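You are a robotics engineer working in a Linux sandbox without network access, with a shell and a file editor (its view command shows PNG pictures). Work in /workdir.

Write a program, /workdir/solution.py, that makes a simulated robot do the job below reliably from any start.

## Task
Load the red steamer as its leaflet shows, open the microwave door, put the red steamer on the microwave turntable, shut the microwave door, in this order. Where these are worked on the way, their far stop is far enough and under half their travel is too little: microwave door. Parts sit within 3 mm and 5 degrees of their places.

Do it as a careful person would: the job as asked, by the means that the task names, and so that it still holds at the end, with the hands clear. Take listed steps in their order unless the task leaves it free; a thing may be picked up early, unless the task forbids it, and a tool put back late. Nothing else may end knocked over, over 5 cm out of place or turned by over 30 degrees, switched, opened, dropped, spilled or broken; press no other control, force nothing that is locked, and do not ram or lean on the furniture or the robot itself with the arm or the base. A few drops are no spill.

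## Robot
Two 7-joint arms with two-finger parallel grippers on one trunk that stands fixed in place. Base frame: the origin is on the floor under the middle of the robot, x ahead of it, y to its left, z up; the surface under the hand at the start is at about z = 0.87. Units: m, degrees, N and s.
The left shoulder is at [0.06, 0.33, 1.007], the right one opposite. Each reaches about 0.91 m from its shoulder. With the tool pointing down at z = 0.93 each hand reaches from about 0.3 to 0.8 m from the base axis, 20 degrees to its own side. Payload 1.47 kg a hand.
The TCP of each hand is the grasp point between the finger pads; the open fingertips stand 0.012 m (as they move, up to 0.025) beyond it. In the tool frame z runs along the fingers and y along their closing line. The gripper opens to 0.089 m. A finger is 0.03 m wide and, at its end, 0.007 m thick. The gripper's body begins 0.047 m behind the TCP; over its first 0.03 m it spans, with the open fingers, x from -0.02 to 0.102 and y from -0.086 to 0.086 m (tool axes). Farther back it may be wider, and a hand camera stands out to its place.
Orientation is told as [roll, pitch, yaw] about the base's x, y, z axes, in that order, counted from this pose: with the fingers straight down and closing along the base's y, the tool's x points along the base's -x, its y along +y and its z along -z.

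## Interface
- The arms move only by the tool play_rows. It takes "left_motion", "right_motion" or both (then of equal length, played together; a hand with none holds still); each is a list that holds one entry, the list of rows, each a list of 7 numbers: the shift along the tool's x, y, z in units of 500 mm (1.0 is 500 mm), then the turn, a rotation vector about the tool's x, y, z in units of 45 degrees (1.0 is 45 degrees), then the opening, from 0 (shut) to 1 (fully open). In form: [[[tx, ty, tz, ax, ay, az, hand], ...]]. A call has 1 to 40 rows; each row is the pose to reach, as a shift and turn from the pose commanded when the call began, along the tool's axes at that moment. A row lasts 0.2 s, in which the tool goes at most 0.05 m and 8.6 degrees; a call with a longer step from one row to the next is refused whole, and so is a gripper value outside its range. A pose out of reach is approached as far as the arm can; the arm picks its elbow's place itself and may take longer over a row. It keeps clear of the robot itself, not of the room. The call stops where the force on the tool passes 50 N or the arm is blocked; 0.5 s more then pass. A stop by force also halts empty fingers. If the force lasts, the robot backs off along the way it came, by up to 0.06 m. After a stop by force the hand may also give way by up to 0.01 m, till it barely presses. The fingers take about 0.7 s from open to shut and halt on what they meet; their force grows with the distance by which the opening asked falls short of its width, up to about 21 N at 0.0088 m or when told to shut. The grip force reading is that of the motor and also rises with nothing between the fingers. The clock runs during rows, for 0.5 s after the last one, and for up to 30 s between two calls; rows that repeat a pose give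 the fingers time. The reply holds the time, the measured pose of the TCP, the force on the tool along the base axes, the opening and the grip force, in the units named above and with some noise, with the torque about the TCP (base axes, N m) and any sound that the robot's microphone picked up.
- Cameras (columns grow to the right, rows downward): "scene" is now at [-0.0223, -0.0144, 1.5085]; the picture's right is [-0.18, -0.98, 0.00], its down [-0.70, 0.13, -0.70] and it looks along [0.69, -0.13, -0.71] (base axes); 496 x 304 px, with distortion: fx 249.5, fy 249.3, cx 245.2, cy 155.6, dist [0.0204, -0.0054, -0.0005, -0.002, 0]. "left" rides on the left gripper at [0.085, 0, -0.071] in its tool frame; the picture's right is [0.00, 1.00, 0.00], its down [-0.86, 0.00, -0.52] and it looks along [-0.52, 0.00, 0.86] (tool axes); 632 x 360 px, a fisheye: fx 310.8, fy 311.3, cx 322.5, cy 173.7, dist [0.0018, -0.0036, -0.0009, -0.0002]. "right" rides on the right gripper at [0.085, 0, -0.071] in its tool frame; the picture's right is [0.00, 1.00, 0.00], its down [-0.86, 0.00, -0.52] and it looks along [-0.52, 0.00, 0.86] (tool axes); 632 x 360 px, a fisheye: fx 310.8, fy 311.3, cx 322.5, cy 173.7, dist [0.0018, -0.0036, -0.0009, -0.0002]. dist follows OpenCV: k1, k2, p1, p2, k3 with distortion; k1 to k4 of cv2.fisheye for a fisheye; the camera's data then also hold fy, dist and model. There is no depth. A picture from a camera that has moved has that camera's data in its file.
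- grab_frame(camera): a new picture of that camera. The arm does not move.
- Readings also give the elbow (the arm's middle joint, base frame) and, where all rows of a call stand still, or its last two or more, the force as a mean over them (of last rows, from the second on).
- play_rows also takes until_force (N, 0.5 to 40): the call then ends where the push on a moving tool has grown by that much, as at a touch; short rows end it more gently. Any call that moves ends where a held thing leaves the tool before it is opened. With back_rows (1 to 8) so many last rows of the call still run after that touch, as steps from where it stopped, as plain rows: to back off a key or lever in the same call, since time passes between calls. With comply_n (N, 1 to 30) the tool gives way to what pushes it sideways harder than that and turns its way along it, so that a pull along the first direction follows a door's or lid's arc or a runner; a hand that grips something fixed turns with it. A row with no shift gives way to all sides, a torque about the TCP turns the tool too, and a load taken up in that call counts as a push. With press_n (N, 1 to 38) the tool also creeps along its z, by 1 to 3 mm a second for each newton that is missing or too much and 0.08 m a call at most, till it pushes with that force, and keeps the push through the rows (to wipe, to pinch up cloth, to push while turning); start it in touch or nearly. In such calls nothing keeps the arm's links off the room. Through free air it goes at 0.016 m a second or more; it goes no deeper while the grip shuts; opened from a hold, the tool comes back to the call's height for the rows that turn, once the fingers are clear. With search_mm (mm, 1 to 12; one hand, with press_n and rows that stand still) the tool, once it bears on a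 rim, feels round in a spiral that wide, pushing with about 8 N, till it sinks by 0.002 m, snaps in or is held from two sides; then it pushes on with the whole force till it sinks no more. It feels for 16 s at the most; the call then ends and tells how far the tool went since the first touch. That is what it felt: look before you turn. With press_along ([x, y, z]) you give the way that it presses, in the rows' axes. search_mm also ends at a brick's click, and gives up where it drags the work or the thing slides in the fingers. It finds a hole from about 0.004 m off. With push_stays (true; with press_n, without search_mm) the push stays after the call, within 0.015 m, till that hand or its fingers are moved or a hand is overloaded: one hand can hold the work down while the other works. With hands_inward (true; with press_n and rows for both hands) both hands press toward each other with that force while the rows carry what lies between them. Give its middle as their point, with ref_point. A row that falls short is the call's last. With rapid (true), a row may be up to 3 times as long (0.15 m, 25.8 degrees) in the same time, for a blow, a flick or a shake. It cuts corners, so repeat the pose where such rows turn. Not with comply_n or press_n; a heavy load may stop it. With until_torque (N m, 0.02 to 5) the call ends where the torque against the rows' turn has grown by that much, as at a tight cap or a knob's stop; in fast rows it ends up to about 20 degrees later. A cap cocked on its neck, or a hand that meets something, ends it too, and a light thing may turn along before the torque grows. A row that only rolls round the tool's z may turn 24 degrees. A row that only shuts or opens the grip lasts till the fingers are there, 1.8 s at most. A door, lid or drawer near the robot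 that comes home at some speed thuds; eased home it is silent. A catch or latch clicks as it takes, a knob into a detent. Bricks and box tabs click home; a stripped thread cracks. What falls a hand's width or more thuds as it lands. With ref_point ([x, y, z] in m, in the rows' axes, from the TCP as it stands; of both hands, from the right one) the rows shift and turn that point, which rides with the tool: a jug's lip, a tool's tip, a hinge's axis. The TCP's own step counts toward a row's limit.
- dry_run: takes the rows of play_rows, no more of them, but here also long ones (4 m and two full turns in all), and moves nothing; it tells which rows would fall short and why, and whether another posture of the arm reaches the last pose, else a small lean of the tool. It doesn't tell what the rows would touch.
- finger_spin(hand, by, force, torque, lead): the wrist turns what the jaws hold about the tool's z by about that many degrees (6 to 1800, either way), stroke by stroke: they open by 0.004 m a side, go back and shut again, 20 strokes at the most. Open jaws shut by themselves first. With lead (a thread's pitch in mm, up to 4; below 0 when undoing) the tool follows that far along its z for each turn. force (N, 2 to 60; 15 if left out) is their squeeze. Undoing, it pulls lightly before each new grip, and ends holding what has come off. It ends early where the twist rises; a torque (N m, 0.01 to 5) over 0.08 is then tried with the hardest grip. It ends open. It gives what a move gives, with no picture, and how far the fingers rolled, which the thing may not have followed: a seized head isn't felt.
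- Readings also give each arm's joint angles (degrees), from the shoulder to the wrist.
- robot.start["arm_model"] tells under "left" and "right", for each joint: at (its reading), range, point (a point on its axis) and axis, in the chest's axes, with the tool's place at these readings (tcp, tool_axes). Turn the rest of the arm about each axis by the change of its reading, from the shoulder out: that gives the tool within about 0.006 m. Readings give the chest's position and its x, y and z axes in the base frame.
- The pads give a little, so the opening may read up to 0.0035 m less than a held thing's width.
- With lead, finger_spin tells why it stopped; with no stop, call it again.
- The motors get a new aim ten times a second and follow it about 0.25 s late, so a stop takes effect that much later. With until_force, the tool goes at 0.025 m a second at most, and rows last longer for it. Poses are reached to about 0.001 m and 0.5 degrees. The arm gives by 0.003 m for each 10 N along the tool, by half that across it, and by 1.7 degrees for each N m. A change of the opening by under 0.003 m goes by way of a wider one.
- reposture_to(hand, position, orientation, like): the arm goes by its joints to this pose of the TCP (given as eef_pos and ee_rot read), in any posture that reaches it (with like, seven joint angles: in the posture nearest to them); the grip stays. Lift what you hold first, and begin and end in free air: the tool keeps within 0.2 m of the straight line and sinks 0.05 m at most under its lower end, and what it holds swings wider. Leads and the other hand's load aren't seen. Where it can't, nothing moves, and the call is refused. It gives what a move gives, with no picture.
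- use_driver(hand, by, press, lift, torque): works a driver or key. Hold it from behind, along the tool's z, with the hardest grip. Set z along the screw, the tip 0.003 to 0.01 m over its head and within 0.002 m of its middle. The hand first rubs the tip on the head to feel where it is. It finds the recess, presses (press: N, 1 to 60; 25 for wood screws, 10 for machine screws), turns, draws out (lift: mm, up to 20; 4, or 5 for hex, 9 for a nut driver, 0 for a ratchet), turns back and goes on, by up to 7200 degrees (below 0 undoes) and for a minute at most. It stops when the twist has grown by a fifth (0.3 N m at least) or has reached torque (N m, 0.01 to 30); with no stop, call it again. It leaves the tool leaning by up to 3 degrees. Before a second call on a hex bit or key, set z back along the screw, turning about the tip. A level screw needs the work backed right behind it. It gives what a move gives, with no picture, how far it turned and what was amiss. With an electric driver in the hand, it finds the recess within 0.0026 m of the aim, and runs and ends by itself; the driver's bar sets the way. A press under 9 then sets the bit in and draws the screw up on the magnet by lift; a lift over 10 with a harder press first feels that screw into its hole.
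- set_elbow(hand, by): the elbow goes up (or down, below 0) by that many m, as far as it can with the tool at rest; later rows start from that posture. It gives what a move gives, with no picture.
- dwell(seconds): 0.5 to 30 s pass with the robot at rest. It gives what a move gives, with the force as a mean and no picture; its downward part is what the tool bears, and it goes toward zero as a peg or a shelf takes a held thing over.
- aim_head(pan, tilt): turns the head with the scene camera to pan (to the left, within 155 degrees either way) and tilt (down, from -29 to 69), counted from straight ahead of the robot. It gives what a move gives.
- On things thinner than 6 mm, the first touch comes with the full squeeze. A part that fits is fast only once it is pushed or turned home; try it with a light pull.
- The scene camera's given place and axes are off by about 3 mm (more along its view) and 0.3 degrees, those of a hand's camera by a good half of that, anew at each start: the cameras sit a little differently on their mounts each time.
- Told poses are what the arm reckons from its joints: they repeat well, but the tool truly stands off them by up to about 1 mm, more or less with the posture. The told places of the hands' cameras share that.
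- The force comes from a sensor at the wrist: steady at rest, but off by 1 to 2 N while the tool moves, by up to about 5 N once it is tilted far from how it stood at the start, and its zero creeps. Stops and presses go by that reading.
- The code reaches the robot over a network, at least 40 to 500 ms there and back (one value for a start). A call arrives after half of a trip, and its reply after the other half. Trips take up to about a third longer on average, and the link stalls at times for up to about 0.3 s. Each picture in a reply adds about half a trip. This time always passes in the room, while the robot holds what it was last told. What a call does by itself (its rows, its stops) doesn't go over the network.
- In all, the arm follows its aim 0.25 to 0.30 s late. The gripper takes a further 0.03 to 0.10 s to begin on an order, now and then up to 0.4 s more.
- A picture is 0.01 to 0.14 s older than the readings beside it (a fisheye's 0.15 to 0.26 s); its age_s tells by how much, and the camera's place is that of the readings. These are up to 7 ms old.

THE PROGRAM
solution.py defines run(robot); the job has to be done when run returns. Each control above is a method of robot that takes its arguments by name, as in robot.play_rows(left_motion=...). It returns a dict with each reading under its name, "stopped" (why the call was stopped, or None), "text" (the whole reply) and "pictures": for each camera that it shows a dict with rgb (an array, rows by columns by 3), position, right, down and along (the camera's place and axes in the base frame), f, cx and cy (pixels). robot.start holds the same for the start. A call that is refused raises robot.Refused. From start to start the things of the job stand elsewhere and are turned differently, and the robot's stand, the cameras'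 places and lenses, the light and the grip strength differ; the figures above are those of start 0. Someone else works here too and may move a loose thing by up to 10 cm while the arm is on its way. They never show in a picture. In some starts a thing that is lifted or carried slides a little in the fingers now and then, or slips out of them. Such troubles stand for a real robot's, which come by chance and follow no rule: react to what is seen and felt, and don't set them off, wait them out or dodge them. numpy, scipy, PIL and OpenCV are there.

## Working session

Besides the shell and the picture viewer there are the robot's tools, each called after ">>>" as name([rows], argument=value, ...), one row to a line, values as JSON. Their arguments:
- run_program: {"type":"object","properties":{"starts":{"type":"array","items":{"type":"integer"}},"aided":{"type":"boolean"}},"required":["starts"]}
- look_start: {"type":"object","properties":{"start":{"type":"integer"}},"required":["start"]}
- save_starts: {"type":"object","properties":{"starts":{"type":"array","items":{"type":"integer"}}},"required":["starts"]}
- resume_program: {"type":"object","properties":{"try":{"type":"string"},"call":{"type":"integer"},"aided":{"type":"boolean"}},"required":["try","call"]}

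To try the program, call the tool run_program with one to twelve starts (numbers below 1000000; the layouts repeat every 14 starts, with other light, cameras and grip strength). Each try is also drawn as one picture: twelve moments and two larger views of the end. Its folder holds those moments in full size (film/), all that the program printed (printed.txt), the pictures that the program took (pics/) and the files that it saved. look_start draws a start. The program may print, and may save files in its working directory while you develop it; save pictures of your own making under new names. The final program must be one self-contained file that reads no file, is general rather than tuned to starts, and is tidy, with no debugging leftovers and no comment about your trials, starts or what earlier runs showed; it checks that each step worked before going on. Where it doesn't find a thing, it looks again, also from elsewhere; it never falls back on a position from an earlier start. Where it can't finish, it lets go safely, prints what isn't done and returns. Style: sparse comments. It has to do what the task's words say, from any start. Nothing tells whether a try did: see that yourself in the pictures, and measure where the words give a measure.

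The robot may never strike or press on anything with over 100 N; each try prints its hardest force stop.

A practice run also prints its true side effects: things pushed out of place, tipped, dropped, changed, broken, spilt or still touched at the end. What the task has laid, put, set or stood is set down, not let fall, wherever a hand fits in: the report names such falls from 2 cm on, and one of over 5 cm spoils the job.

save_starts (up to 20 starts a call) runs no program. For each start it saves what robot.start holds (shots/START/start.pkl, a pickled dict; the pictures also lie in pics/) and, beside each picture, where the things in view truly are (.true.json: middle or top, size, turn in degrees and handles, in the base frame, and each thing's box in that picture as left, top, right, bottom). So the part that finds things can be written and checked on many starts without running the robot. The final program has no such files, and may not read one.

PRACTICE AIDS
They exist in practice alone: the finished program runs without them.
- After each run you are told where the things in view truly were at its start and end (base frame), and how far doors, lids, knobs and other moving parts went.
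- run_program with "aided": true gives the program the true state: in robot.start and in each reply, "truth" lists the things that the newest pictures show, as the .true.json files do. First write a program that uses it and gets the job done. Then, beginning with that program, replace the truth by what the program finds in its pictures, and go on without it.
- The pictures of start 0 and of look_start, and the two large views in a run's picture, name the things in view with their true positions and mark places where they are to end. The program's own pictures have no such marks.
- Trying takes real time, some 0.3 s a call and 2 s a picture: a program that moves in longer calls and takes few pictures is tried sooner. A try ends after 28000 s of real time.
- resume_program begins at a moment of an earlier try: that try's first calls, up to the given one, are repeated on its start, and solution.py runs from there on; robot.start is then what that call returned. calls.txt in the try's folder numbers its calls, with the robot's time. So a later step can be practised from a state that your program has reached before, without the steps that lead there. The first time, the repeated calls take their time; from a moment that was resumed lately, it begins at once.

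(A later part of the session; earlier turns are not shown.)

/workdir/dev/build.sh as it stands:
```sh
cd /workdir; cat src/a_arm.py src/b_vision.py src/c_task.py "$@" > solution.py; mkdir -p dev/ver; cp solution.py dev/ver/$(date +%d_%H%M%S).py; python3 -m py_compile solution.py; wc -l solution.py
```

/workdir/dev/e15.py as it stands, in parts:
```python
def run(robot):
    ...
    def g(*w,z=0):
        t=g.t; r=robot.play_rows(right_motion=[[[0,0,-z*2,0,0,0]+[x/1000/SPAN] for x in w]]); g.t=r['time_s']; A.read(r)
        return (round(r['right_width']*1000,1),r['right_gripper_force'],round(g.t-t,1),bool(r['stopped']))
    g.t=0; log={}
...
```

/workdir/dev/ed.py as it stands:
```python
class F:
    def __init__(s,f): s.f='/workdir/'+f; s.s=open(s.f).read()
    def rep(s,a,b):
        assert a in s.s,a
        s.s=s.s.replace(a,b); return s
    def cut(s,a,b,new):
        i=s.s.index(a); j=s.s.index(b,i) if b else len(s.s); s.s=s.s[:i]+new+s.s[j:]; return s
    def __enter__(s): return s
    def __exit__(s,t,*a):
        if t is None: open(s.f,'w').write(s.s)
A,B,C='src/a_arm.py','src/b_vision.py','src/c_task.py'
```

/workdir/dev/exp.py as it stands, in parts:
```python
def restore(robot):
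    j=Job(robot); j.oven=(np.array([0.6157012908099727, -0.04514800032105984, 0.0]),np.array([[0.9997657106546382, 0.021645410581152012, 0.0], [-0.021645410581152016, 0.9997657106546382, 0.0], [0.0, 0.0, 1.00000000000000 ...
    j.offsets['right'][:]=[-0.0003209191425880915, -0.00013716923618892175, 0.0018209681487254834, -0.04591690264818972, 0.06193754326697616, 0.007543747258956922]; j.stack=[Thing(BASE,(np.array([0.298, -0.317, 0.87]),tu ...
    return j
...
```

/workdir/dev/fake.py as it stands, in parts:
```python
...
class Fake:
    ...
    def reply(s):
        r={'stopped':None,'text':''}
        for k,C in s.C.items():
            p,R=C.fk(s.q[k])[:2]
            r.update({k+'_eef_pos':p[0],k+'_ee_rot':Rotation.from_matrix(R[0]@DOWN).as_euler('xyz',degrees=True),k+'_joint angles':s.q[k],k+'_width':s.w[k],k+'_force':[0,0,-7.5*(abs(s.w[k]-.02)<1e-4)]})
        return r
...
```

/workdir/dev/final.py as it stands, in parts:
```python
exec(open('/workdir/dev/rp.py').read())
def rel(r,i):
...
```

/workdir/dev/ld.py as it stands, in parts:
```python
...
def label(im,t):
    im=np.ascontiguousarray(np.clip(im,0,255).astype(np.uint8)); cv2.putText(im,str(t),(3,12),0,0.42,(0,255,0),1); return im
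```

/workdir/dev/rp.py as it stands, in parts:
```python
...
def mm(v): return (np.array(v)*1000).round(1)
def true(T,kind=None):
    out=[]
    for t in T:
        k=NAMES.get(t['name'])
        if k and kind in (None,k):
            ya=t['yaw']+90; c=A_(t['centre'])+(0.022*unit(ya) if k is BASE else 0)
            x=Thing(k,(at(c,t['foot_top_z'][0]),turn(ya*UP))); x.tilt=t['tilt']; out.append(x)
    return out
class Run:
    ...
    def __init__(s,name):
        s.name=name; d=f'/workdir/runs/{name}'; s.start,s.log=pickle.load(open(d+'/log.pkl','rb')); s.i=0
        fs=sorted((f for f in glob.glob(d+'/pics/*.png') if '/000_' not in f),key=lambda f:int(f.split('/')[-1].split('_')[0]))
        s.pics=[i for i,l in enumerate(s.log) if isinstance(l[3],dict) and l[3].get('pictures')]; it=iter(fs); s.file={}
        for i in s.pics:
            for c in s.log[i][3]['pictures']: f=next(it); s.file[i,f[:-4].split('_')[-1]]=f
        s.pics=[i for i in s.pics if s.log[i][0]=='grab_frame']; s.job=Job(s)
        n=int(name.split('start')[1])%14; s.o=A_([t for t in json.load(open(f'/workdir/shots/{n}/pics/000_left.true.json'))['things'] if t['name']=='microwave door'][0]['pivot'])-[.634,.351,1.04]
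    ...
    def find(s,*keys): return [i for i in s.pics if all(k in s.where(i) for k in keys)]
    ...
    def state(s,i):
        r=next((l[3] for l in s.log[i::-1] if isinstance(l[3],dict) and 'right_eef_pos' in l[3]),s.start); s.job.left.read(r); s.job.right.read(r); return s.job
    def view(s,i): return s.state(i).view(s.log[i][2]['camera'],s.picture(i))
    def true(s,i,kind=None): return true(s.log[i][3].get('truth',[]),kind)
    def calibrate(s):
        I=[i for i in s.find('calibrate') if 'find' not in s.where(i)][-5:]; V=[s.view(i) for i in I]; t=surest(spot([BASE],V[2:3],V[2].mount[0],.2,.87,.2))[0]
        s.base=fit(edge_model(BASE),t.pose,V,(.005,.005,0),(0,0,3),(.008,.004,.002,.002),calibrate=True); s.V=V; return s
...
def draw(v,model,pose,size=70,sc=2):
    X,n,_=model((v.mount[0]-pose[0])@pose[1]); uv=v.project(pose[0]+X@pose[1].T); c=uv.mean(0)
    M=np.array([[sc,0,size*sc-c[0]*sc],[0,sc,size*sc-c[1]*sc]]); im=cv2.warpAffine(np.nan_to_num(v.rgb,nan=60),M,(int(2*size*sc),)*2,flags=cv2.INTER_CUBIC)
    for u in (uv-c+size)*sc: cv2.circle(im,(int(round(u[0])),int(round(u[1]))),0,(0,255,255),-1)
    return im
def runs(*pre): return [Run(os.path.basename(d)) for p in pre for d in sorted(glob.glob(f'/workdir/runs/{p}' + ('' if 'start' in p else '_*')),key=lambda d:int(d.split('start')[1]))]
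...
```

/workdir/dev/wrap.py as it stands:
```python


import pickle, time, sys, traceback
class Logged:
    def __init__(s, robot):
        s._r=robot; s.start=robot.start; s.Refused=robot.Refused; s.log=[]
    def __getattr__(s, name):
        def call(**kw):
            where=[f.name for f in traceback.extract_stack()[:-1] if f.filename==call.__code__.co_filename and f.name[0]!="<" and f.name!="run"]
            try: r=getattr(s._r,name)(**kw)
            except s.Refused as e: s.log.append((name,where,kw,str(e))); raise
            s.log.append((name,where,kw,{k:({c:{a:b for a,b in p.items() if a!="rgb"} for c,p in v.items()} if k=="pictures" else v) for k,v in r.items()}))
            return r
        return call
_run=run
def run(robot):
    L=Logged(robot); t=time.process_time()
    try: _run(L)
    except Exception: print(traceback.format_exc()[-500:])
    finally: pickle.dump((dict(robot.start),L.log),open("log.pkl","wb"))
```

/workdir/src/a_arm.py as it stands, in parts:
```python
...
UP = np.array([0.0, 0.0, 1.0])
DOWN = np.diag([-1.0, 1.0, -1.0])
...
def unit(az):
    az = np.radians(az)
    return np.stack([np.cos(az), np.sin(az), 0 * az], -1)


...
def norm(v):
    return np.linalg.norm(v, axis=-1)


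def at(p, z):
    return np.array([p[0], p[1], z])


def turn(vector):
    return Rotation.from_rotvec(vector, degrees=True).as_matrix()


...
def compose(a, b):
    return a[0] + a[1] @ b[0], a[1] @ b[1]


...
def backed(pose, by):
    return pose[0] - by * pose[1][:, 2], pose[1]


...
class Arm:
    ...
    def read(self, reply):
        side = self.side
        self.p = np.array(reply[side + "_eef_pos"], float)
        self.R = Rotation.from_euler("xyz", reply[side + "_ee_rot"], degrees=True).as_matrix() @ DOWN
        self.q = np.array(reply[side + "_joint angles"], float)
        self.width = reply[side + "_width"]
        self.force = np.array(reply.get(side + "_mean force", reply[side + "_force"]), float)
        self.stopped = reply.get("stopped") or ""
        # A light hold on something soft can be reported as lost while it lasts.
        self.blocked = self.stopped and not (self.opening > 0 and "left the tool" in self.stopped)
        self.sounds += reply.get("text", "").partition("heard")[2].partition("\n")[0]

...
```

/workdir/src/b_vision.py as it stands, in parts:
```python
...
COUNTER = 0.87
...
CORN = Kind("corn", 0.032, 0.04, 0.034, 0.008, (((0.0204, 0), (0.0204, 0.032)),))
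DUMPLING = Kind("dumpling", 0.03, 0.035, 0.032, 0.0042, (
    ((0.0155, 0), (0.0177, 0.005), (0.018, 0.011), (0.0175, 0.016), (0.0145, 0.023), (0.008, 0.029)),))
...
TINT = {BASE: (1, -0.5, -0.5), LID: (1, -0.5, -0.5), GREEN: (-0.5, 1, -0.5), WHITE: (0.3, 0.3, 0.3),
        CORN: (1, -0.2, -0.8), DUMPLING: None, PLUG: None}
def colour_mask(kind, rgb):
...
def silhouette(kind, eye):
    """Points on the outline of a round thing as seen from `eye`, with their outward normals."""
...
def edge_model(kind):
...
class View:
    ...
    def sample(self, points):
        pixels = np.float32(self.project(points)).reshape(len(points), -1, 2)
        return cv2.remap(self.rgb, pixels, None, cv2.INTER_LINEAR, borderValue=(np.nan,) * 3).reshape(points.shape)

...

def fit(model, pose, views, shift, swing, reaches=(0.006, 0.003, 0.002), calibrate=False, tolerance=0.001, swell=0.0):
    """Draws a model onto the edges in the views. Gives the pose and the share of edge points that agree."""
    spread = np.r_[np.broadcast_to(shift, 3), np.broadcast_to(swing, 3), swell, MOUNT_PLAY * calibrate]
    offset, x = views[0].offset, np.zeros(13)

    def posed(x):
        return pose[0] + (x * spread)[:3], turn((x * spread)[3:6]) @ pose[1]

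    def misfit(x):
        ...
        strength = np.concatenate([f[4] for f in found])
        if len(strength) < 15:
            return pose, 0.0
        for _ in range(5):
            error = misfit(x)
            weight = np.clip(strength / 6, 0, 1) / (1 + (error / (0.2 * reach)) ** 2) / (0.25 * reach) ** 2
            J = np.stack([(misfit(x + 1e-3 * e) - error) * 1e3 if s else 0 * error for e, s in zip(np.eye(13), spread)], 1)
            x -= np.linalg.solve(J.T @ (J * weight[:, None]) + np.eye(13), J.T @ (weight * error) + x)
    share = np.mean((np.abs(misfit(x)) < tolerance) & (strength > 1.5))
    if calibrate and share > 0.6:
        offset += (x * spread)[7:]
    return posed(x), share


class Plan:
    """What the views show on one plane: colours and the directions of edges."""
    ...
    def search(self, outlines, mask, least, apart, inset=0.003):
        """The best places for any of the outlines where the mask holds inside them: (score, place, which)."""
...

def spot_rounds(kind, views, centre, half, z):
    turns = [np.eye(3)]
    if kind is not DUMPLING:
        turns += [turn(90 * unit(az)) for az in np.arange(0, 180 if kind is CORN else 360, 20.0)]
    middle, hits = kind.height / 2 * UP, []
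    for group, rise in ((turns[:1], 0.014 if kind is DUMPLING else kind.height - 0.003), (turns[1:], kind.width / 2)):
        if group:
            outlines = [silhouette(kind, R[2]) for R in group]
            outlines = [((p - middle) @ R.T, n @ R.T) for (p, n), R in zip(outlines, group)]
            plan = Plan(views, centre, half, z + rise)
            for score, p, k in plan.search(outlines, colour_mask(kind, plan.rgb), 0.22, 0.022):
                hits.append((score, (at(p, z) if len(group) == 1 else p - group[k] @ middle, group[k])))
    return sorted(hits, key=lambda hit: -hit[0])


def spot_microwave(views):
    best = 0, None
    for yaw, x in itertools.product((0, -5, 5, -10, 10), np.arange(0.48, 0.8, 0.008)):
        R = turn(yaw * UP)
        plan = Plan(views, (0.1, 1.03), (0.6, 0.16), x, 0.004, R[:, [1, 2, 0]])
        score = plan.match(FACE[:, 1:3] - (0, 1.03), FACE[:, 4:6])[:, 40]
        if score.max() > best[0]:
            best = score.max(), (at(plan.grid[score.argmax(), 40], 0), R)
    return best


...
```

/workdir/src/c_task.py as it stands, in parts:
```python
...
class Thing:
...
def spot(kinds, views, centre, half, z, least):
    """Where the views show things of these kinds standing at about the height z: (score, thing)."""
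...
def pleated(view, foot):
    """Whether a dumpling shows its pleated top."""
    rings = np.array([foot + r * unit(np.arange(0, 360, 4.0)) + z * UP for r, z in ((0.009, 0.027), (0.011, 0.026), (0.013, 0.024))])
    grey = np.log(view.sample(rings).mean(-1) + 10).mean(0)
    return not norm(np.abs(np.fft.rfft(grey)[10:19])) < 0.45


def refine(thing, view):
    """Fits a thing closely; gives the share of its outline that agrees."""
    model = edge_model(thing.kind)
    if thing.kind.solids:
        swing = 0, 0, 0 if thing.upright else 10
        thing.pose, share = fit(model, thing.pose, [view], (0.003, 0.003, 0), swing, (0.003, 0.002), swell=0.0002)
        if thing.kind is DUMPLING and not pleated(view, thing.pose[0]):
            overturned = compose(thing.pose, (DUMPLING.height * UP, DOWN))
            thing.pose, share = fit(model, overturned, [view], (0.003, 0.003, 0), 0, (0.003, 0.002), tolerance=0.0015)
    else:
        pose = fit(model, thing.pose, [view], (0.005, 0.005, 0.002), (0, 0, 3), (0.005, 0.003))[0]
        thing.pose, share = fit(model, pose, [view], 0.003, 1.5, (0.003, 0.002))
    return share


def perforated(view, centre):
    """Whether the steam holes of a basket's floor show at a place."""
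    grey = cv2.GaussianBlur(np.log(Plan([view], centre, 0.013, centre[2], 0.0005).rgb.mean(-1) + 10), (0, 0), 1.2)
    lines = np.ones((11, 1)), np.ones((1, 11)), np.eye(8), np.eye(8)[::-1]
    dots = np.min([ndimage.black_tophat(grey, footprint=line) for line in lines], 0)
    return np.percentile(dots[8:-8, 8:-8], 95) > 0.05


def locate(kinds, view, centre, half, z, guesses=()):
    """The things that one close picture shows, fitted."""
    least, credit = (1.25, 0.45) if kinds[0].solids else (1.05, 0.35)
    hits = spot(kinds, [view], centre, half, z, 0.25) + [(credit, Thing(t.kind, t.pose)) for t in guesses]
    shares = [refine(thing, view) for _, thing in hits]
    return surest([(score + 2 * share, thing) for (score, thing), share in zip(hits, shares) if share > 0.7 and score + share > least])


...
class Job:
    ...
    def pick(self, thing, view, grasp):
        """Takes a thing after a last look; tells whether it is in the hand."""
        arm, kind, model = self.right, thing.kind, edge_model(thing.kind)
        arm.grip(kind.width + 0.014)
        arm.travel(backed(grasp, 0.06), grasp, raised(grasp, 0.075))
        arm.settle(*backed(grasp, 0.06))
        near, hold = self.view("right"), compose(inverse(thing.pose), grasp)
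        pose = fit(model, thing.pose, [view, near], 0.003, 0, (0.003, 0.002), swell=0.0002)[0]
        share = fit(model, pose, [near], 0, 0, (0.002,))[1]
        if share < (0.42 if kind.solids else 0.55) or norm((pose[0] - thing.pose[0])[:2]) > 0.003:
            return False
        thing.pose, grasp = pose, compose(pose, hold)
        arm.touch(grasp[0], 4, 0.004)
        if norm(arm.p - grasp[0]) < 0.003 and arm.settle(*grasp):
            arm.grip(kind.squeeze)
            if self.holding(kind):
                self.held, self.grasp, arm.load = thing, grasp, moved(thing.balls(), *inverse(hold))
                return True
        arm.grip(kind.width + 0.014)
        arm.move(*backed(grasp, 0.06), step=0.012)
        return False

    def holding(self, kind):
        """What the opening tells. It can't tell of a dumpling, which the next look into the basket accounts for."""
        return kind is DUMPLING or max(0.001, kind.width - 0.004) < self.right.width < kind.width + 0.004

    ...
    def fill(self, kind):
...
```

View /tmp/o.png

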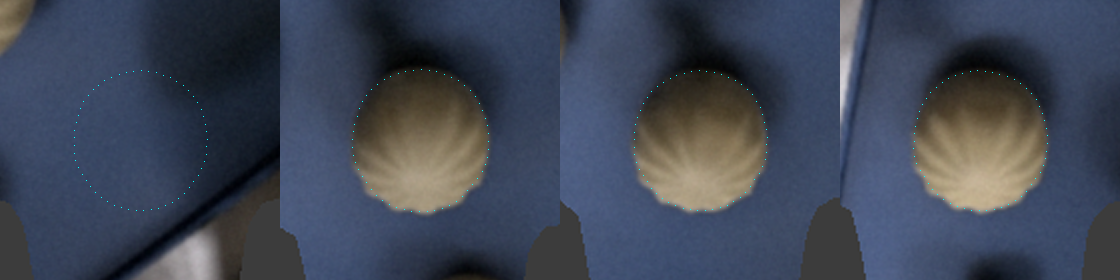

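```bash
cd /workdir && export OMP_NUM_THREADS=1 && cat > /tmp/e.py <<'E'
exec(open('/workdir/dev/ed.py').read())
with F(B) as f:
    f.rep("tolerance=0.001, swell=0.0):","tolerance=0.001, swell=0.0, contrast=1.5):")
    f.rep("(strength > 1.5))","(strength > contrast))")
E
python3 /tmp/e.py; cat > /tmp/a.py <<'E'
exec(open('/workdir/dev/rp.py').read())
D=[]
for r in runs(*sys.argv[1:]):
    if r.name.endswith('107'): continue
    if r.name.startswith('035'): r.job.offsets['right'][:]=Run('034_start127').calibrate().job.offsets['right']
    else: r.calibrate()
    for i in r.find('transfer/pick'):
        arm=r.state(i).right
        if not .036<arm.width<.056 or .0505<arm.width<.053: continue
        p0=max(k for k in r.pics if k<i); T=[t for t in r.true(i) if t.kind.solids]
        if not T: continue
        t=min(T,key=lambda t:norm(t.middle-(arm.p+.08*arm.R[:,2]))); far=r.view(p0); v=r.view(i); m=edge_model(t.kind)
        if norm(t.middle-(arm.p+.08*arm.R[:,2]))>.025: continue
        tilt=t.tilt
        if t.tilt>10:
            L=[x for x in locate([t.kind],far,t.middle,.05,COUNTER+.002)]
            if not L: continue
            t=L[0]
        pose=fit(m,t.pose,[far,v],.003,0,(.003,.002),swell=.0002)[0]
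        E=[(pose[0]+.045*unit(a),pose[1]) for a in (45,135,225,315)]
        row=[(fit(m,pose,[v],0,0,(.002,),contrast=c)[1],max(fit(m,q,[v],0,0,(.002,),contrast=c)[1] for q in E)) for c in (1.5,4,5,6)]
        if row[3][0]<.75 or row[2][1]>.38: print(r.name,i,t.kind.name,tilt,round(t.pose[0][2],3),' '.join('%.2f/%.2f'%x for x in row))
E
(python3 /tmp/a.py 026 035 030 2>/dev/null > /tmp/o1 &  python3 /tmp/a.py 034 025 2>/dev/null > /tmp/o2; wait); cat /tmp/o1 /tmp/o2
```

```text
026_start105 288 dumpling 0 0.874 0.91/0.53 0.91/0.39 0.89/0.39 0.89/0.39
026_start110 83 vent plug 90 0.885 0.52/0.82 0.52/0.30 0.48/0.20 0.41/0.16
026_start110 94 vent plug 90 0.885 0.50/0.68 0.50/0.16 0.41/0.14 0.36/0.09
026_start110 105 vent plug 90 0.885 0.55/0.82 0.50/0.30 0.48/0.23 0.43/0.14
026_start110 115 vent plug 90 0.885 0.61/0.82 0.61/0.20 0.57/0.18 0.52/0.11
035_start127 65 corn 0 0.904 0.84/0.09 0.80/0.05 0.79/0.05 0.74/0.05
035_start127 90 corn 0 0.904 0.62/0.07 0.54/0.03 0.53/0.01 0.53/0.01
030_start113 324 dumpling 0 0.874 0.40/0.53 0.35/0.11 0.35/0.11 0.35/0.11
030_start115 368 dumpling 0 0.874 0.93/0.62 0.93/0.45 0.93/0.39 0.93/0.30
030_start116 165 corn 0 0.874 0.49/0.03 0.43/0.00 0.42/0.00 0.41/0.00
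030_start116 287 dumpling 0 0.874 0.54/0.63 0.54/0.25 0.54/0.18 0.51/0.18
030_start116 315 dumpling 0 0.874 0.50/0.70 0.50/0.18 0.50/0.16 0.50/0.11
030_start120 145 corn 0 0.874 0.70/0.12 0.70/0.10 0.70/0.10 0.70/0.10
030_start123 138 corn 0 0.87 0.67/0.00 0.67/0.00 0.67/0.00 0.65/0.00
030_start123 182 corn 0 0.904 0.55/0.04 0.49/0.03 0.46/0.03 0.46/0.01
030_start123 253 corn 0 0.87 0.82/0.00 0.81/0.00 0.78/0.00 0.67/0.00
034_start129 282 dumpling 0 0.874 0.98/0.66 0.98/0.50 0.98/0.39 0.98/0.29
034_start133 338 dumpling 0 0.874 0.95/0.69 0.95/0.41 0.95/0.41 0.95/0.41
034_start136 183 corn 0 0.904 0.72/0.06 0.61/0.03 0.58/0.01 0.54/0.01
```

```bash
cd /workdir && export OMP_NUM_THREADS=1 && cat > /tmp/e.py <<'E'
exec(open('/workdir/dev/ed.py').read())
with F(C) as f:
    f.rep("share = fit(model, pose, [near], 0, 0, (0.002,))[1]","share = fit(model, pose, [near], 0, 0, (0.002,), contrast=1.5 if TINT[kind] else 4.5)[1]")
    f.rep("""            if self.holding(kind):
                self.held, self""","""            if self.holding(kind) and arm.squeeze > 0.3:
                self.held, self""")
with F(A) as f:
    f.rep("""self.width = reply[side + "_width"]
""","""self.width, self.squeeze = reply[side + "_width"], reply[side + "_gripper_force"]
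""")
E
python3 /tmp/e.py; grep -n "gripper_force\|_width" dev/fake.py dev/sim.py | cut -c1-200; python3 dev/story.py 025_start13; cat > /tmp/a.py <<'E'
exec(open('/workdir/dev/rp.py').read())
r=Run('025_start13')
for i in range(356,376):
    n,w,k,x=r.log[i]
    print(i,'/'.join(w[-3:]),r.state(i).right.p,[(t.pose[0].round(3).tolist(),t.tilt) for t in r.true(i,DUMPLING)])
E
python3 /tmp/a.py
```

```text
dev/fake.py:13:            r.update({k+'_eef_pos':p[0],k+'_ee_rot':Rotation.from_matrix(R[0]@DOWN).as_euler('xyz',degrees=True),k+'_joint angles':s.q[k],k+'_width':s.w[k],k+'_force':[0,0,-7.5*(abs(s.w
025_start13  |prepare@0 .Secmg |place_base@39 ePTLoe |add_layer@64 ePTLol |fill@90 reePTLorePTLorePTLorePTLor |add_layer@197 ePTLol |fill@223 rePTLorePTLorePTLorePTLorSePT[thud@352]LoreSeeSeeS |None@432 .
356 put/move/play [ 0.2718 -0.1886  1.0565] [([0.328, -0.244, 0.948], 0), ([0.327, -0.179, 0.948], 0), ([0.495, -0.155, 0.868], 158), ([0.262, -0.246, 0.948], 0)]
357 put/move/play [ 0.272  -0.1886  1.0408] [([0.328, -0.244, 0.948], 0), ([0.327, -0.179, 0.948], 0), ([0.495, -0.155, 0.868], 158), ([0.262, -0.246, 0.948], 0)]
358 settle/move/play [ 0.272  -0.1887  1.041 ] [([0.328, -0.244, 0.948], 0), ([0.327, -0.179, 0.948], 0), ([0.495, -0.155, 0.868], 158), ([0.262, -0.246, 0.948], 0)]
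359 lower/touch/play [ 0.2716 -0.1885  0.9955] [([0.328, -0.244, 0.948], 0), ([0.327, -0.179, 0.948], 0), ([0.495, -0.155, 0.868], 158), ([0.262, -0.246, 0.948], 0)]
360 lower/touch/play [ 0.2721 -0.1885  0.9807] [([0.328, -0.244, 0.948], 0), ([0.327, -0.179, 0.948], 0), ([0.495, -0.155, 0.868], 158), ([0.262, -0.246, 0.948], 0)]
361 let_go/grip/play [ 0.2721 -0.1885  0.9807] [([0.328, -0.244, 0.948], 0), ([0.327, -0.179, 0.948], 0), ([0.495, -0.155, 0.868], 158), ([0.262, -0.246, 0.948], 0)]
362 let_go/move/play [ 0.2892 -0.2056  1.0355] [([0.328, -0.244, 0.948], 0), ([0.327, -0.179, 0.948], 0), ([0.495, -0.155, 0.868], 158), ([0.262, -0.246, 0.948], 0)]
363 look/travel/swing_to [ 0.2628 -0.2278  1.0832] [([0.328, -0.244, 0.948], 0), ([0.327, -0.179, 0.948], 0), ([0.495, -0.155, 0.868], 158), ([0.262, -0.246, 0.948], 0)]
364 look/grip/play [ 0.2628 -0.2278  1.0831] [([0.328, -0.244, 0.948], 0), ([0.327, -0.179, 0.948], 0), ([0.495, -0.155, 0.868], 158), ([0.262, -0.246, 0.948], 0)]
365 recheck/look/view [ 0.2628 -0.2278  1.0831] [([0.328, -0.244, 0.948], 0), ([0.327, -0.179, 0.948], 0), ([0.495, -0.155, 0.868], 158), ([0.262, -0.246, 0.948], 0)]
366 look/travel/swing_to [ 0.2034 -0.2113  1.028 ] [([0.328, -0.244, 0.948], 0), ([0.327, -0.179, 0.948], 0), ([0.495, -0.155, 0.868], 158), ([0.262, -0.246, 0.948], 0)]
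367 examine/look/view [ 0.2034 -0.2113  1.028 ] [([0.328, -0.244, 0.948], 0), ([0.327, -0.179, 0.948], 0), ([0.495, -0.155, 0.868], 158), ([0.262, -0.246, 0.948], 0)]
368 look/travel/swing_to [ 0.4808 -0.0807  1.0756] [([0.328, -0.244, 0.948], 0), ([0.327, -0.179, 0.948], 0), ([0.495, -0.155, 0.868], 158), ([0.262, -0.246, 0.948], 0)]
369 survey/look/view [ 0.4808 -0.0807  1.0756] [([0.328, -0.244, 0.948], 0), ([0.327, -0.179, 0.948], 0), ([0.495, -0.155, 0.868], 158), ([0.262, -0.246, 0.948], 0)]
370 look/travel/swing_to [ 0.6246 -0.1738  1.0753] [([0.328, -0.244, 0.948], 0), ([0.327, -0.179, 0.948], 0), ([0.495, -0.155, 0.868], 158), ([0.262, -0.246, 0.948], 0)]
371 survey/look/view [ 0.6246 -0.1738  1.0753] [([0.328, -0.244, 0.948], 0), ([0.327, -0.179, 0.948], 0), ([0.495, -0.155, 0.868], 158), ([0.262, -0.246, 0.948], 0)]
372 look/travel/swing_to [ 0.6212 -0.3626  1.0752] [([0.328, -0.244, 0.948], 0), ([0.327, -0.179, 0.948], 0), ([0.495, -0.155, 0.868], 158), ([0.262, -0.246, 0.948], 0)]
373 survey/look/view [ 0.6212 -0.3626  1.0752] [([0.328, -0.244, 0.948], 0), ([0.327, -0.179, 0.948], 0), ([0.495, -0.155, 0.868], 158), ([0.262, -0.246, 0.948], 0)]
374 look/travel/swing_to [ 0.4607 -0.3594  1.0755] [([0.328, -0.244, 0.948], 0), ([0.327, -0.179, 0.948], 0), ([0.495, -0.155, 0.868], 158), ([0.262, -0.246, 0.948], 0)]
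375 survey/look/view [ 0.4607 -0.3594  1.0755] [([0.328, -0.244, 0.948], 0), ([0.327, -0.179, 0.948], 0), ([0.495, -0.155, 0.868], 158), ([0.262, -0.246, 0.948], 0)]
```

```bash
cd /workdir && export OMP_NUM_THREADS=1 && sed -i "s/k+'_width':s.w\[k\],/k+'_width':s.w[k],k+'_gripper_force':1.0,/" dev/fake.py && cat > /tmp/body.py <<'E'
def run(robot):
    j=restore(robot); j.loose=[t for t in j.loose if t.kind is not DUMPLING]
    j.fill(DUMPLING); print('ok')
E
python3 dev/mk.py 025_start13 364 /tmp/body.py && sh dev/build.sh dev/exp.py
```

```text
[ 0.2949 -0.213   0.87  ] -90.07439766447477 ['red base', 'green basket', 'corn', 'corn', 'corn', 'corn', 'white basket', 'dumpling', 'dumpling', 'dumpling'] 13
1502 solution.py
```

>>> resume_program(try="025_start13", call=365, aided=true)

```text
start 13: the program ran to its end; ended at 848 s after 167 calls; force stops 0; side effects: none; picture: runs/036_start13/film.png
truly, at the start (base frame, m): red steamer middle [0.315, -0.273, 0.885], turned -75.0 degrees; green steamer basket middle [0.323, -0.488, 0.899], turned -93.0 degrees; corn piece middle [0.714, -0.168, 0.886], turned -38.0 degrees; corn piece middle [0.595, -0.183, 0.89], turned -39.0 degrees; corn piece middle [0.615, -0.256, 0.89], turned -90.0 degrees; corn piece middle [0.615, -0.317, 0.89], turned -90.0 degrees; white steamer basket middle [0.313, -0.658, 0.899], turned -93.0 degrees; dumpling middle [0.509, -0.186, 0.889], turned 114.0 degrees; dumpling middle [0.738, -0.369, 0.885], turned 132.0 degrees; dumpling middle [0.765, -0.241, 0.885], turned 123.0 degrees; dumpling middle [0.555, -0.317, 0.889], turned -90.0 degrees; red steamer lid middle [0.302, -0.828, 0.888], turned -93.0 degrees; white vent plug middle [0.527, -0.256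, 0.887], turned -101.0 degrees; microwave door middle [0.638, 0.254, 1.039], turned to 0.0 degrees (shut 0.0, open 100.0); power level key middle [0.615, 0.02, 1.096], slid to -0.0 (shut 0.0, open 0.001); one key middle [0.615, 0.034, 1.076], slid to -0.0 (shut 0.0, open 0.001)
truly, at the end (base frame, m): red steamer middle [0.294, -0.191, 0.885], turned -180.0 degrees; green steamer basket middle [0.295, -0.212, 0.919], turned -90.0 degrees; corn piece middle [0.328, -0.245, 0.92], turned -98.0 degrees; corn piece middle [0.328, -0.179, 0.92], turned -9.0 degrees; corn piece middle [0.261, -0.246, 0.92], turned -76.0 degrees; corn piece middle [0.262, -0.179, 0.92], turned -135.0 degrees; white steamer basket middle [0.294, -0.213, 0.963], turned 0.0 degrees; dumpling middle [0.327, -0.245, 0.963], turned 56.0 degrees; dumpling middle [0.326, -0.18, 0.963], turned -167.0 degrees; dumpling middle [0.258, -0.18, 0.965], turned 46.0 degrees; dumpling middle [0.261, -0.247, 0.963], turned -90.0 degrees; red steamer lid middle [0.302, -0.828, 0.888], turned -93.0 degrees; white vent plug middle [0.527, -0.256, 0.887], turned -101.0 degrees; microwave door middle [0.638, 0.254, 1.039], turned to 0.0 degrees (shut 0.0, open 100.0); microwave turntable top [0.792, 0.257, 0.948], turned -90.0 degrees; long steamer tray middle [0.313, -0.658, 0.876], turned -93.0 degrees
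truly, parts that move: microwave door turns from 0 (shut) to 100 (open) degrees: 0 at the start, 0 to 0 on the way, 0 at the end; power level key slides from 0 (shut) to 1 (open) mm: -0 at the start, -0 to -0 on the way, -0 at the end; one key slides from 0 (shut) to 1 (open) mm: -0 at the start, -0 to -0 on the way, -0 at the end; reheat key slides from 0 (shut) to 1 (open) mm: -0 at the start, -0 to -0 on the way, -0 at the end; hot drink key slides from 0 (shut) to 1 (open) mm: -0 at the start, -0 to -0 on the way, -0 at the end; four key slides from 0 (shut) to 1 (open) mm: -0 at the start, -0 to -0 on the way, -0 at the end; nine key slides from 0 (shut) to 1 (open) mm: -0 at the start, -0 to -0 on the way, -0 at the end; eight key slides from 0 (shut) to 1 (open) mm: -0 at the start, -0 to -0 on the way, -0 at the end
ack (most recent call last):
  File "solution.py", line 1500, in run
    try: _run(L)
         ~~~~^^^
  File "solution.py", line 1482, in run
    j.fill(DUMPLING); print('ok')
    ~~~~~~^^^^^^^^^^
  File "solution.py", line 1203, in fill
    thing, view = (astray[0], view) if astray else self.find(kind)
                                                   ~~~~~~~~~^^^^^^
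  File "solution.py", line 975, in find
    raise Trouble(f"no {kind.name} is found")
<run_path>.Trouble: no dumpling is found
```

```bash
cd /workdir && export OMP_NUM_THREADS=1 && python3 dev/story.py 036; cat > /tmp/a.py <<'E'
exec(open('/workdir/dev/rp.py').read())
r=Run(sys.argv[1]); r.job.offsets['right'][:]=Run('025_start13').calibrate().job.offsets['right']
fixed=A_([[0.328, -0.244, 0.948],[0.327, -0.179, 0.948],[0.262, -0.246, 0.948]]); last=None; ims=[]
for i in range(len(r.log)):
    n,w,k,x=r.log[i]
    if isinstance(x,str): continue
    T=[t for t in r.true(i,DUMPLING) if norm(fixed-t.pose[0]).min()>.01]
    d=[(t.pose[0].round(3).tolist(),t.tilt) for t in T]
    if d and d!=last: a=r.state(i).right; print(i,'/'.join(w[-3:]),a.p,a.R[:,2].round(2),a.width,x.get('right_gripper_force'),a.force,d); last=d
    if T and n=='grab_frame' and 'survey' not in w: ims.append(label(draw(r.view(i),edge_model(DUMPLING),T[0].pose,50,2).astype(np.uint8),f'{i} {w[-3]}'))
cv2.imwrite('/tmp/o.png',np.hstack(ims[:7])[...,::-1])
E
python3 /tmp/a.py 036_start13
```

```text
036_start13  |fill@0 rSePTLoreeSePTLoreSeSeS
0 look/travel/swing_to [ 0.2629 -0.2278  1.0834] [ 0.46  0.23 -0.86] 0.0884 0.2 [0.  0.2 0.6] [([0.495, -0.155, 0.868], 158)]
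35 pick/grip/play [ 0.4868 -0.1441  0.8976] [ 0.64 -0.64 -0.43] 0.0333 2.4 [-0.14  0.05  0.77] [([0.496, -0.155, 0.868], 158)]
37 put/move/play [ 0.486  -0.1438  0.9676] [ 0.64 -0.64 -0.43] 0.0328 2.3 [ 0.  -0.1  0.4] [([0.495, -0.155, 0.938], 158)]
38 put/travel/swing_to [ 0.5015 -0.0092  0.9753] [ 0.3  -0.35 -0.89] 0.0328 2.5 [ 0.1 -0.1  0.1] [([0.508, -0.017, 0.941], 91)]
39 put/travel/swing_to [ 0.5015 -0.0097  0.9754] [ 0.   -0.57 -0.82] 0.0328 2.2 [-0.5 -0.2  0.3] [([0.503, -0.022, 0.94], 85)]
40 put/move/play [ 0.5018 -0.0095  0.9753] [ 0.   -0.58 -0.82] 0.0328 2.4 [0.  0.  0.3] [([0.503, -0.021, 0.94], 85)]
41 put/move/play [ 0.5026 -0.0092  0.9602] [-0.   -0.57 -0.82] 0.0328 2.0 [ 0.  -0.2  0. ] [([0.504, -0.021, 0.925], 85)]
42 settle/move/play [ 0.5017 -0.0091  0.9604] [-0.   -0.57 -0.82] 0.0328 2.5 [ 0.1 -0.1  0.3] [([0.503, -0.021, 0.925], 85)]
44 lower/touch/play [ 0.5019 -0.0099  0.9142] [ 0.01 -0.57 -0.82] 0.0328 2.2 [-0.4 -0.2  0.1] [([0.504, -0.022, 0.879], 85)]
45 lower/touch/play [ 0.502  -0.0098  0.9003] [ 0.01 -0.57 -0.82] 0.0328 2.8 [ 0.2 -0.1  1.1] [([0.504, -0.022, 0.865], 86)]
46 let_go/grip/play [ 0.502  -0.0098  0.9002] [ 0.01 -0.57 -0.82] 0.0416 0.1 [ 0.08 -0.16  0.51] [([0.503, -0.026, 0.866], 97)]
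88 pick/grip/play [ 0.5034 -0.0204  0.9034] [ 0.01 -0.   -1.  ] 0.0328 1.9 [ 0.27 -0.01  0.82] [([0.503, -0.026, 0.865], 98)]
90 put/move/play [ 0.5041 -0.0209  0.9732] [-0. -0. -1.] 0.0328 1.3 [ 0.2 -0.3  0.3] [([0.503, -0.026, 0.935], 98)]
91 put/travel/swing_to [ 0.2642 -0.1818  1.0519] [ 0.  0. -1.] 0.0328 1.5 [ 0.4 -0.3  0.7] [([0.259, -0.179, 1.013], 98)]
92 put/still_there/view [ 0.2642 -0.1818  1.0519] [ 0.  0. -1.] 0.0328 None [ 0.4 -0.3  0.7] [([0.259, -0.18, 1.013], 98)]
93 put/move/play [ 0.2646 -0.1818  1.052 ] [ 0.  0. -1.] 0.0328 1.3 [0.1 0.  0.4] [([0.259, -0.18, 1.014], 98)]
94 put/move/play [ 0.265  -0.1814  1.0367] [-0.01 -0.   -1.  ] 0.0328 1.7 [-0.2  0.   0.3] [([0.259, -0.179, 0.999], 97)]
95 settle/move/play [ 0.2637 -0.1814  1.0367] [ 0.  0. -1.] 0.0328 1.9 [0.  0.  0.2] [([0.258, -0.179, 0.998], 98)]
96 settle/move/play [ 0.2648 -0.1813  1.0365] [ 0.  0. -1.] 0.0328 1.9 [0.1 0.1 0.6] [([0.26, -0.179, 0.998], 98)]
97 lower/touch/play [ 0.2644 -0.1824  0.9908] [ 0.  0. -1.] 0.0328 1.8 [0.2 0.1 0.6] [([0.259, -0.18, 0.953], 98)]
98 lower/touch/play [ 0.2651 -0.1816  0.9801] [ 0.  0. -1.] 0.0328 1.3 [0.2 0.1 0.1] [([0.26, -0.179, 0.944], 97)]
99 lower/touch/play [ 0.2645 -0.1813  0.9776] [ 0.  0. -1.] 0.0328 1.9 [0.2 0.1 3. ] [([0.259, -0.179, 0.944], 97)]
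100 let_go/grip/play [ 0.2644 -0.1818  0.9763] [ 0. -0. -1.] 0.0408 0.0 [0.54 1.09 3.24] [([0.258, -0.18, 0.944], 97)]
```

View /tmp/o.png

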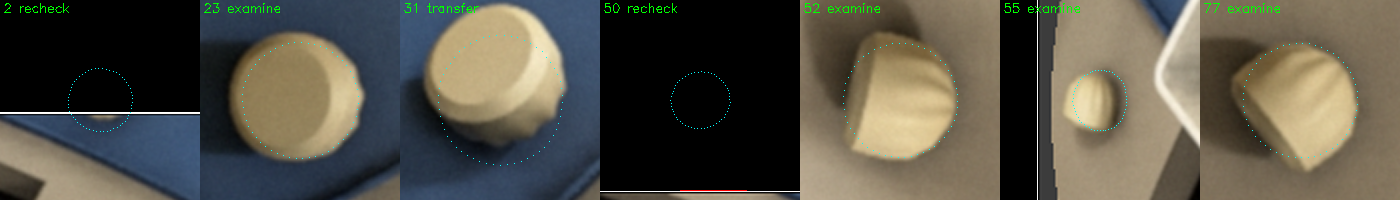

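```bash
cd /workdir && export OMP_NUM_THREADS=1; cp -r src /tmp/src_before; cat > /tmp/e.py <<'E'
exec(open('/workdir/dev/ed.py').read())
with F(B) as f:
    f.cut("def spot_rounds","def spot_microwave",'''def spot_rounds(kind, views, centre, half, z):
    lying = [turn(90 * unit(az)) for az in np.arange(0, 180 if kind is CORN else 360, 20.0)]
    middle, hits = kind.height / 2 * UP, []
    for turns, rise in (([np.eye(3)], 0.014 if kind is DUMPLING else kind.height - 0.003), (lying, kind.width / 2)):
        outlines = [silhouette(kind, R[2]) for R in turns]
        outlines = [((p - middle) @ R.T, n @ R.T) for (p, n), R in zip(outlines, turns)]
        plan = Plan(views, centre, half, z + rise)
        for score, p, k in plan.search(outlines, colour_mask(kind, plan.rgb), 0.22, 0.022):
            hits.append((score, (p - turns[k] @ middle if turns is lying else at(p, z), turns[k])))
    return sorted(hits, key=lambda hit: -hit[0])


''')
E
python3 /tmp/e.py; cat > /tmp/b.py <<'E'
exec(open('/workdir/dev/rp.py').read())
r=Run('036_start13'); r.job.offsets['right'][:]=Run('025_start13').calibrate().job.offsets['right']
fixed=A_([[0.328, -0.244, 0.948],[0.327, -0.179, 0.948],[0.262, -0.246, 0.948]]); ims=[]
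def pl(view,foot):
    rings = np.array([foot + r * unit(np.arange(0, 360, 4.0)) + z * UP for r, z in ((0.009, 0.027), (0.011, 0.026), (0.013, 0.024))])
    grey = np.log(view.sample(rings).mean(-1) + 10).mean(0)
    return norm(np.abs(np.fft.rfft(grey)[10:19]))
m=edge_model(DUMPLING)
for i in (23,52,77,r.find('recheck')[-1]):
    t=[t for t in r.true(i,DUMPLING) if norm(fixed-t.pose[0]).min()>.01][0]; v=r.view(i); z=.872 if t.pose[0][2]<.9 else .948
    for s,h in spot([DUMPLING],[v],t.middle,.06,z,.22):
        if norm(h.middle-t.middle)>.015: continue
        pose,sh=fit(m,h.pose,[v],(.003,.003,0),(0,0,0 if h.upright else 10),(.003,.002),swell=.0002)
        print(i,t.tilt,h.upright,'%.2f share %.2f c5 %.2f pleat %.2f'%(s,sh,fit(m,pose,[v],0,0,(.002,),contrast=5)[1],pl(v,pose[0])),mm(Thing(DUMPLING,pose).middle-t.middle))
        ims.append(label(draw(v,m,pose,45,2).astype(np.uint8),f'{i}'))
cv2.imwrite('/tmp/o.png',np.hstack(ims[:8])[...,::-1])
E
python3 /tmp/b.py
```

```text
23 158 False 0.63 share 0.77 c5 0.66 pleat 0.86 [4.5 4.1 6.5]
23 158 True 0.54 share 0.56 c5 0.55 pleat 0.16 [ 0.4 -0.9  4. ]
52 97 False 0.56 share 1.00 c5 1.00 pleat 1.78 [ 0.8 -0.2  8.5]
52 97 True 0.48 share 0.76 c5 0.58 pleat 0.87 [-0.4  1.9  6. ]
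77 97 False 0.58 share 0.95 c5 0.96 pleat 1.70 [ 0.4 -0.5  8.5]
77 97 True 0.51 share 0.80 c5 0.55 pleat 0.92 [-1.  2.  6.]
104 97 False 0.53 share 0.77 c5 0.73 pleat 1.60 [-0.2 -0.5  6.5]
104 97 True 0.49 share 0.64 c5 0.66 pleat 0.61 [0.8 0.6 4. ]
```

View /tmp/o.png

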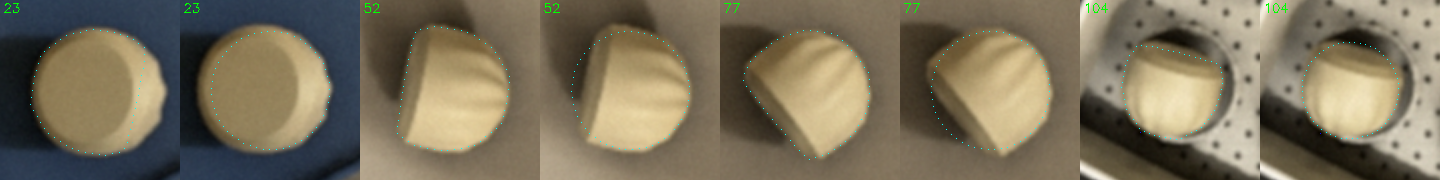

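```bash
cd /workdir && export OMP_NUM_THREADS=1 && cat > /tmp/e.py <<'E'
exec(open('/workdir/dev/ed.py').read())
with F(C) as f:
    f.rep('''        if thing.kind is DUMPLING and not pleated(view, thing.pose[0]):
            overturned = compose(thing.pose, (DUMPLING.height * UP, DOWN))
            thing.pose, share = fit(model, overturned, [view], (0.003, 0.003, 0), 0, (0.003, 0.002), tolerance=0.0015)
''','''        if thing.kind is DUMPLING and thing.upright and not pleated(view, thing.pose[0]):
            askew = [turn(158 * unit(az)) for az in range(0, 360, 60)]
            fits = [fit(model, backed((thing.middle, R), DUMPLING.height / 2), [view], (0.003, 0.003, 0), 0, (0.003, 0.002)) for R in askew]
            thing.pose, share = max(fits, key=lambda found: found[1])
''')
E
python3 /tmp/e.py; cat > /tmp/b.py <<'E'
exec(open('/workdir/dev/rp.py').read())
r=Run('036_start13'); r.job.offsets['right'][:]=Run('025_start13').calibrate().job.offsets['right']
fixed=A_([[0.328, -0.244, 0.948],[0.327, -0.179, 0.948],[0.262, -0.246, 0.948]]); ims=[]
m=edge_model(DUMPLING)
for i in (23,52,77,r.find('recheck')[-1]):
    t=[t for t in r.true(i,DUMPLING) if norm(fixed-t.pose[0]).min()>.01][0]; v=r.view(i); z=.872 if t.pose[0][2]<.9 else .948
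    for s,h in spot([DUMPLING],[v],t.middle,.06,z,.22):
        if norm(h.middle-t.middle)>.015: continue
        sh=refine(h,v)
        print(i,t.tilt,h.pose[1][:,2],'%.2f share %.2f total %.2f'%(s,sh,s+2*sh),mm(h.middle-t.middle),perforated(v,h.middle))
        ims.append(label(draw(v,m,h.pose,45,2).astype(np.uint8),f'{i}'))
cv2.imwrite('/tmp/o.png',np.hstack(ims[:8])[...,::-1])
E
python3 /tmp/b.py
```

```text
23 158 [0.6382 0.7699 0.    ] 0.63 share 0.77 total 2.17 [4.5 4.1 6.5] False
23 158 [ 0.     -0.3746 -0.9272] 0.54 share 0.86 total 2.27 [ 1.8 -1.1  4. ] False
52 97 [ 0.4179 -0.9085 -0.    ] 0.56 share 1.00 total 2.56 [ 0.8 -0.2  8.5] False
52 97 [0. 0. 1.] 0.48 share 0.76 total 2.00 [-0.4  1.9  6. ] False
77 97 [ 0.4114 -0.9115 -0.    ] 0.58 share 0.95 total 2.47 [ 0.4 -0.5  8.5] False
77 97 [0. 0. 1.] 0.51 share 0.80 total 2.11 [-1.  2.  6.] False
104 97 [-0.9762 -0.2167 -0.    ] 0.53 share 0.77 total 2.06 [-0.2 -0.5  6.5] False
104 97 [0. 0. 1.] 0.49 share 0.64 total 1.77 [0.8 0.6 4. ] False
```

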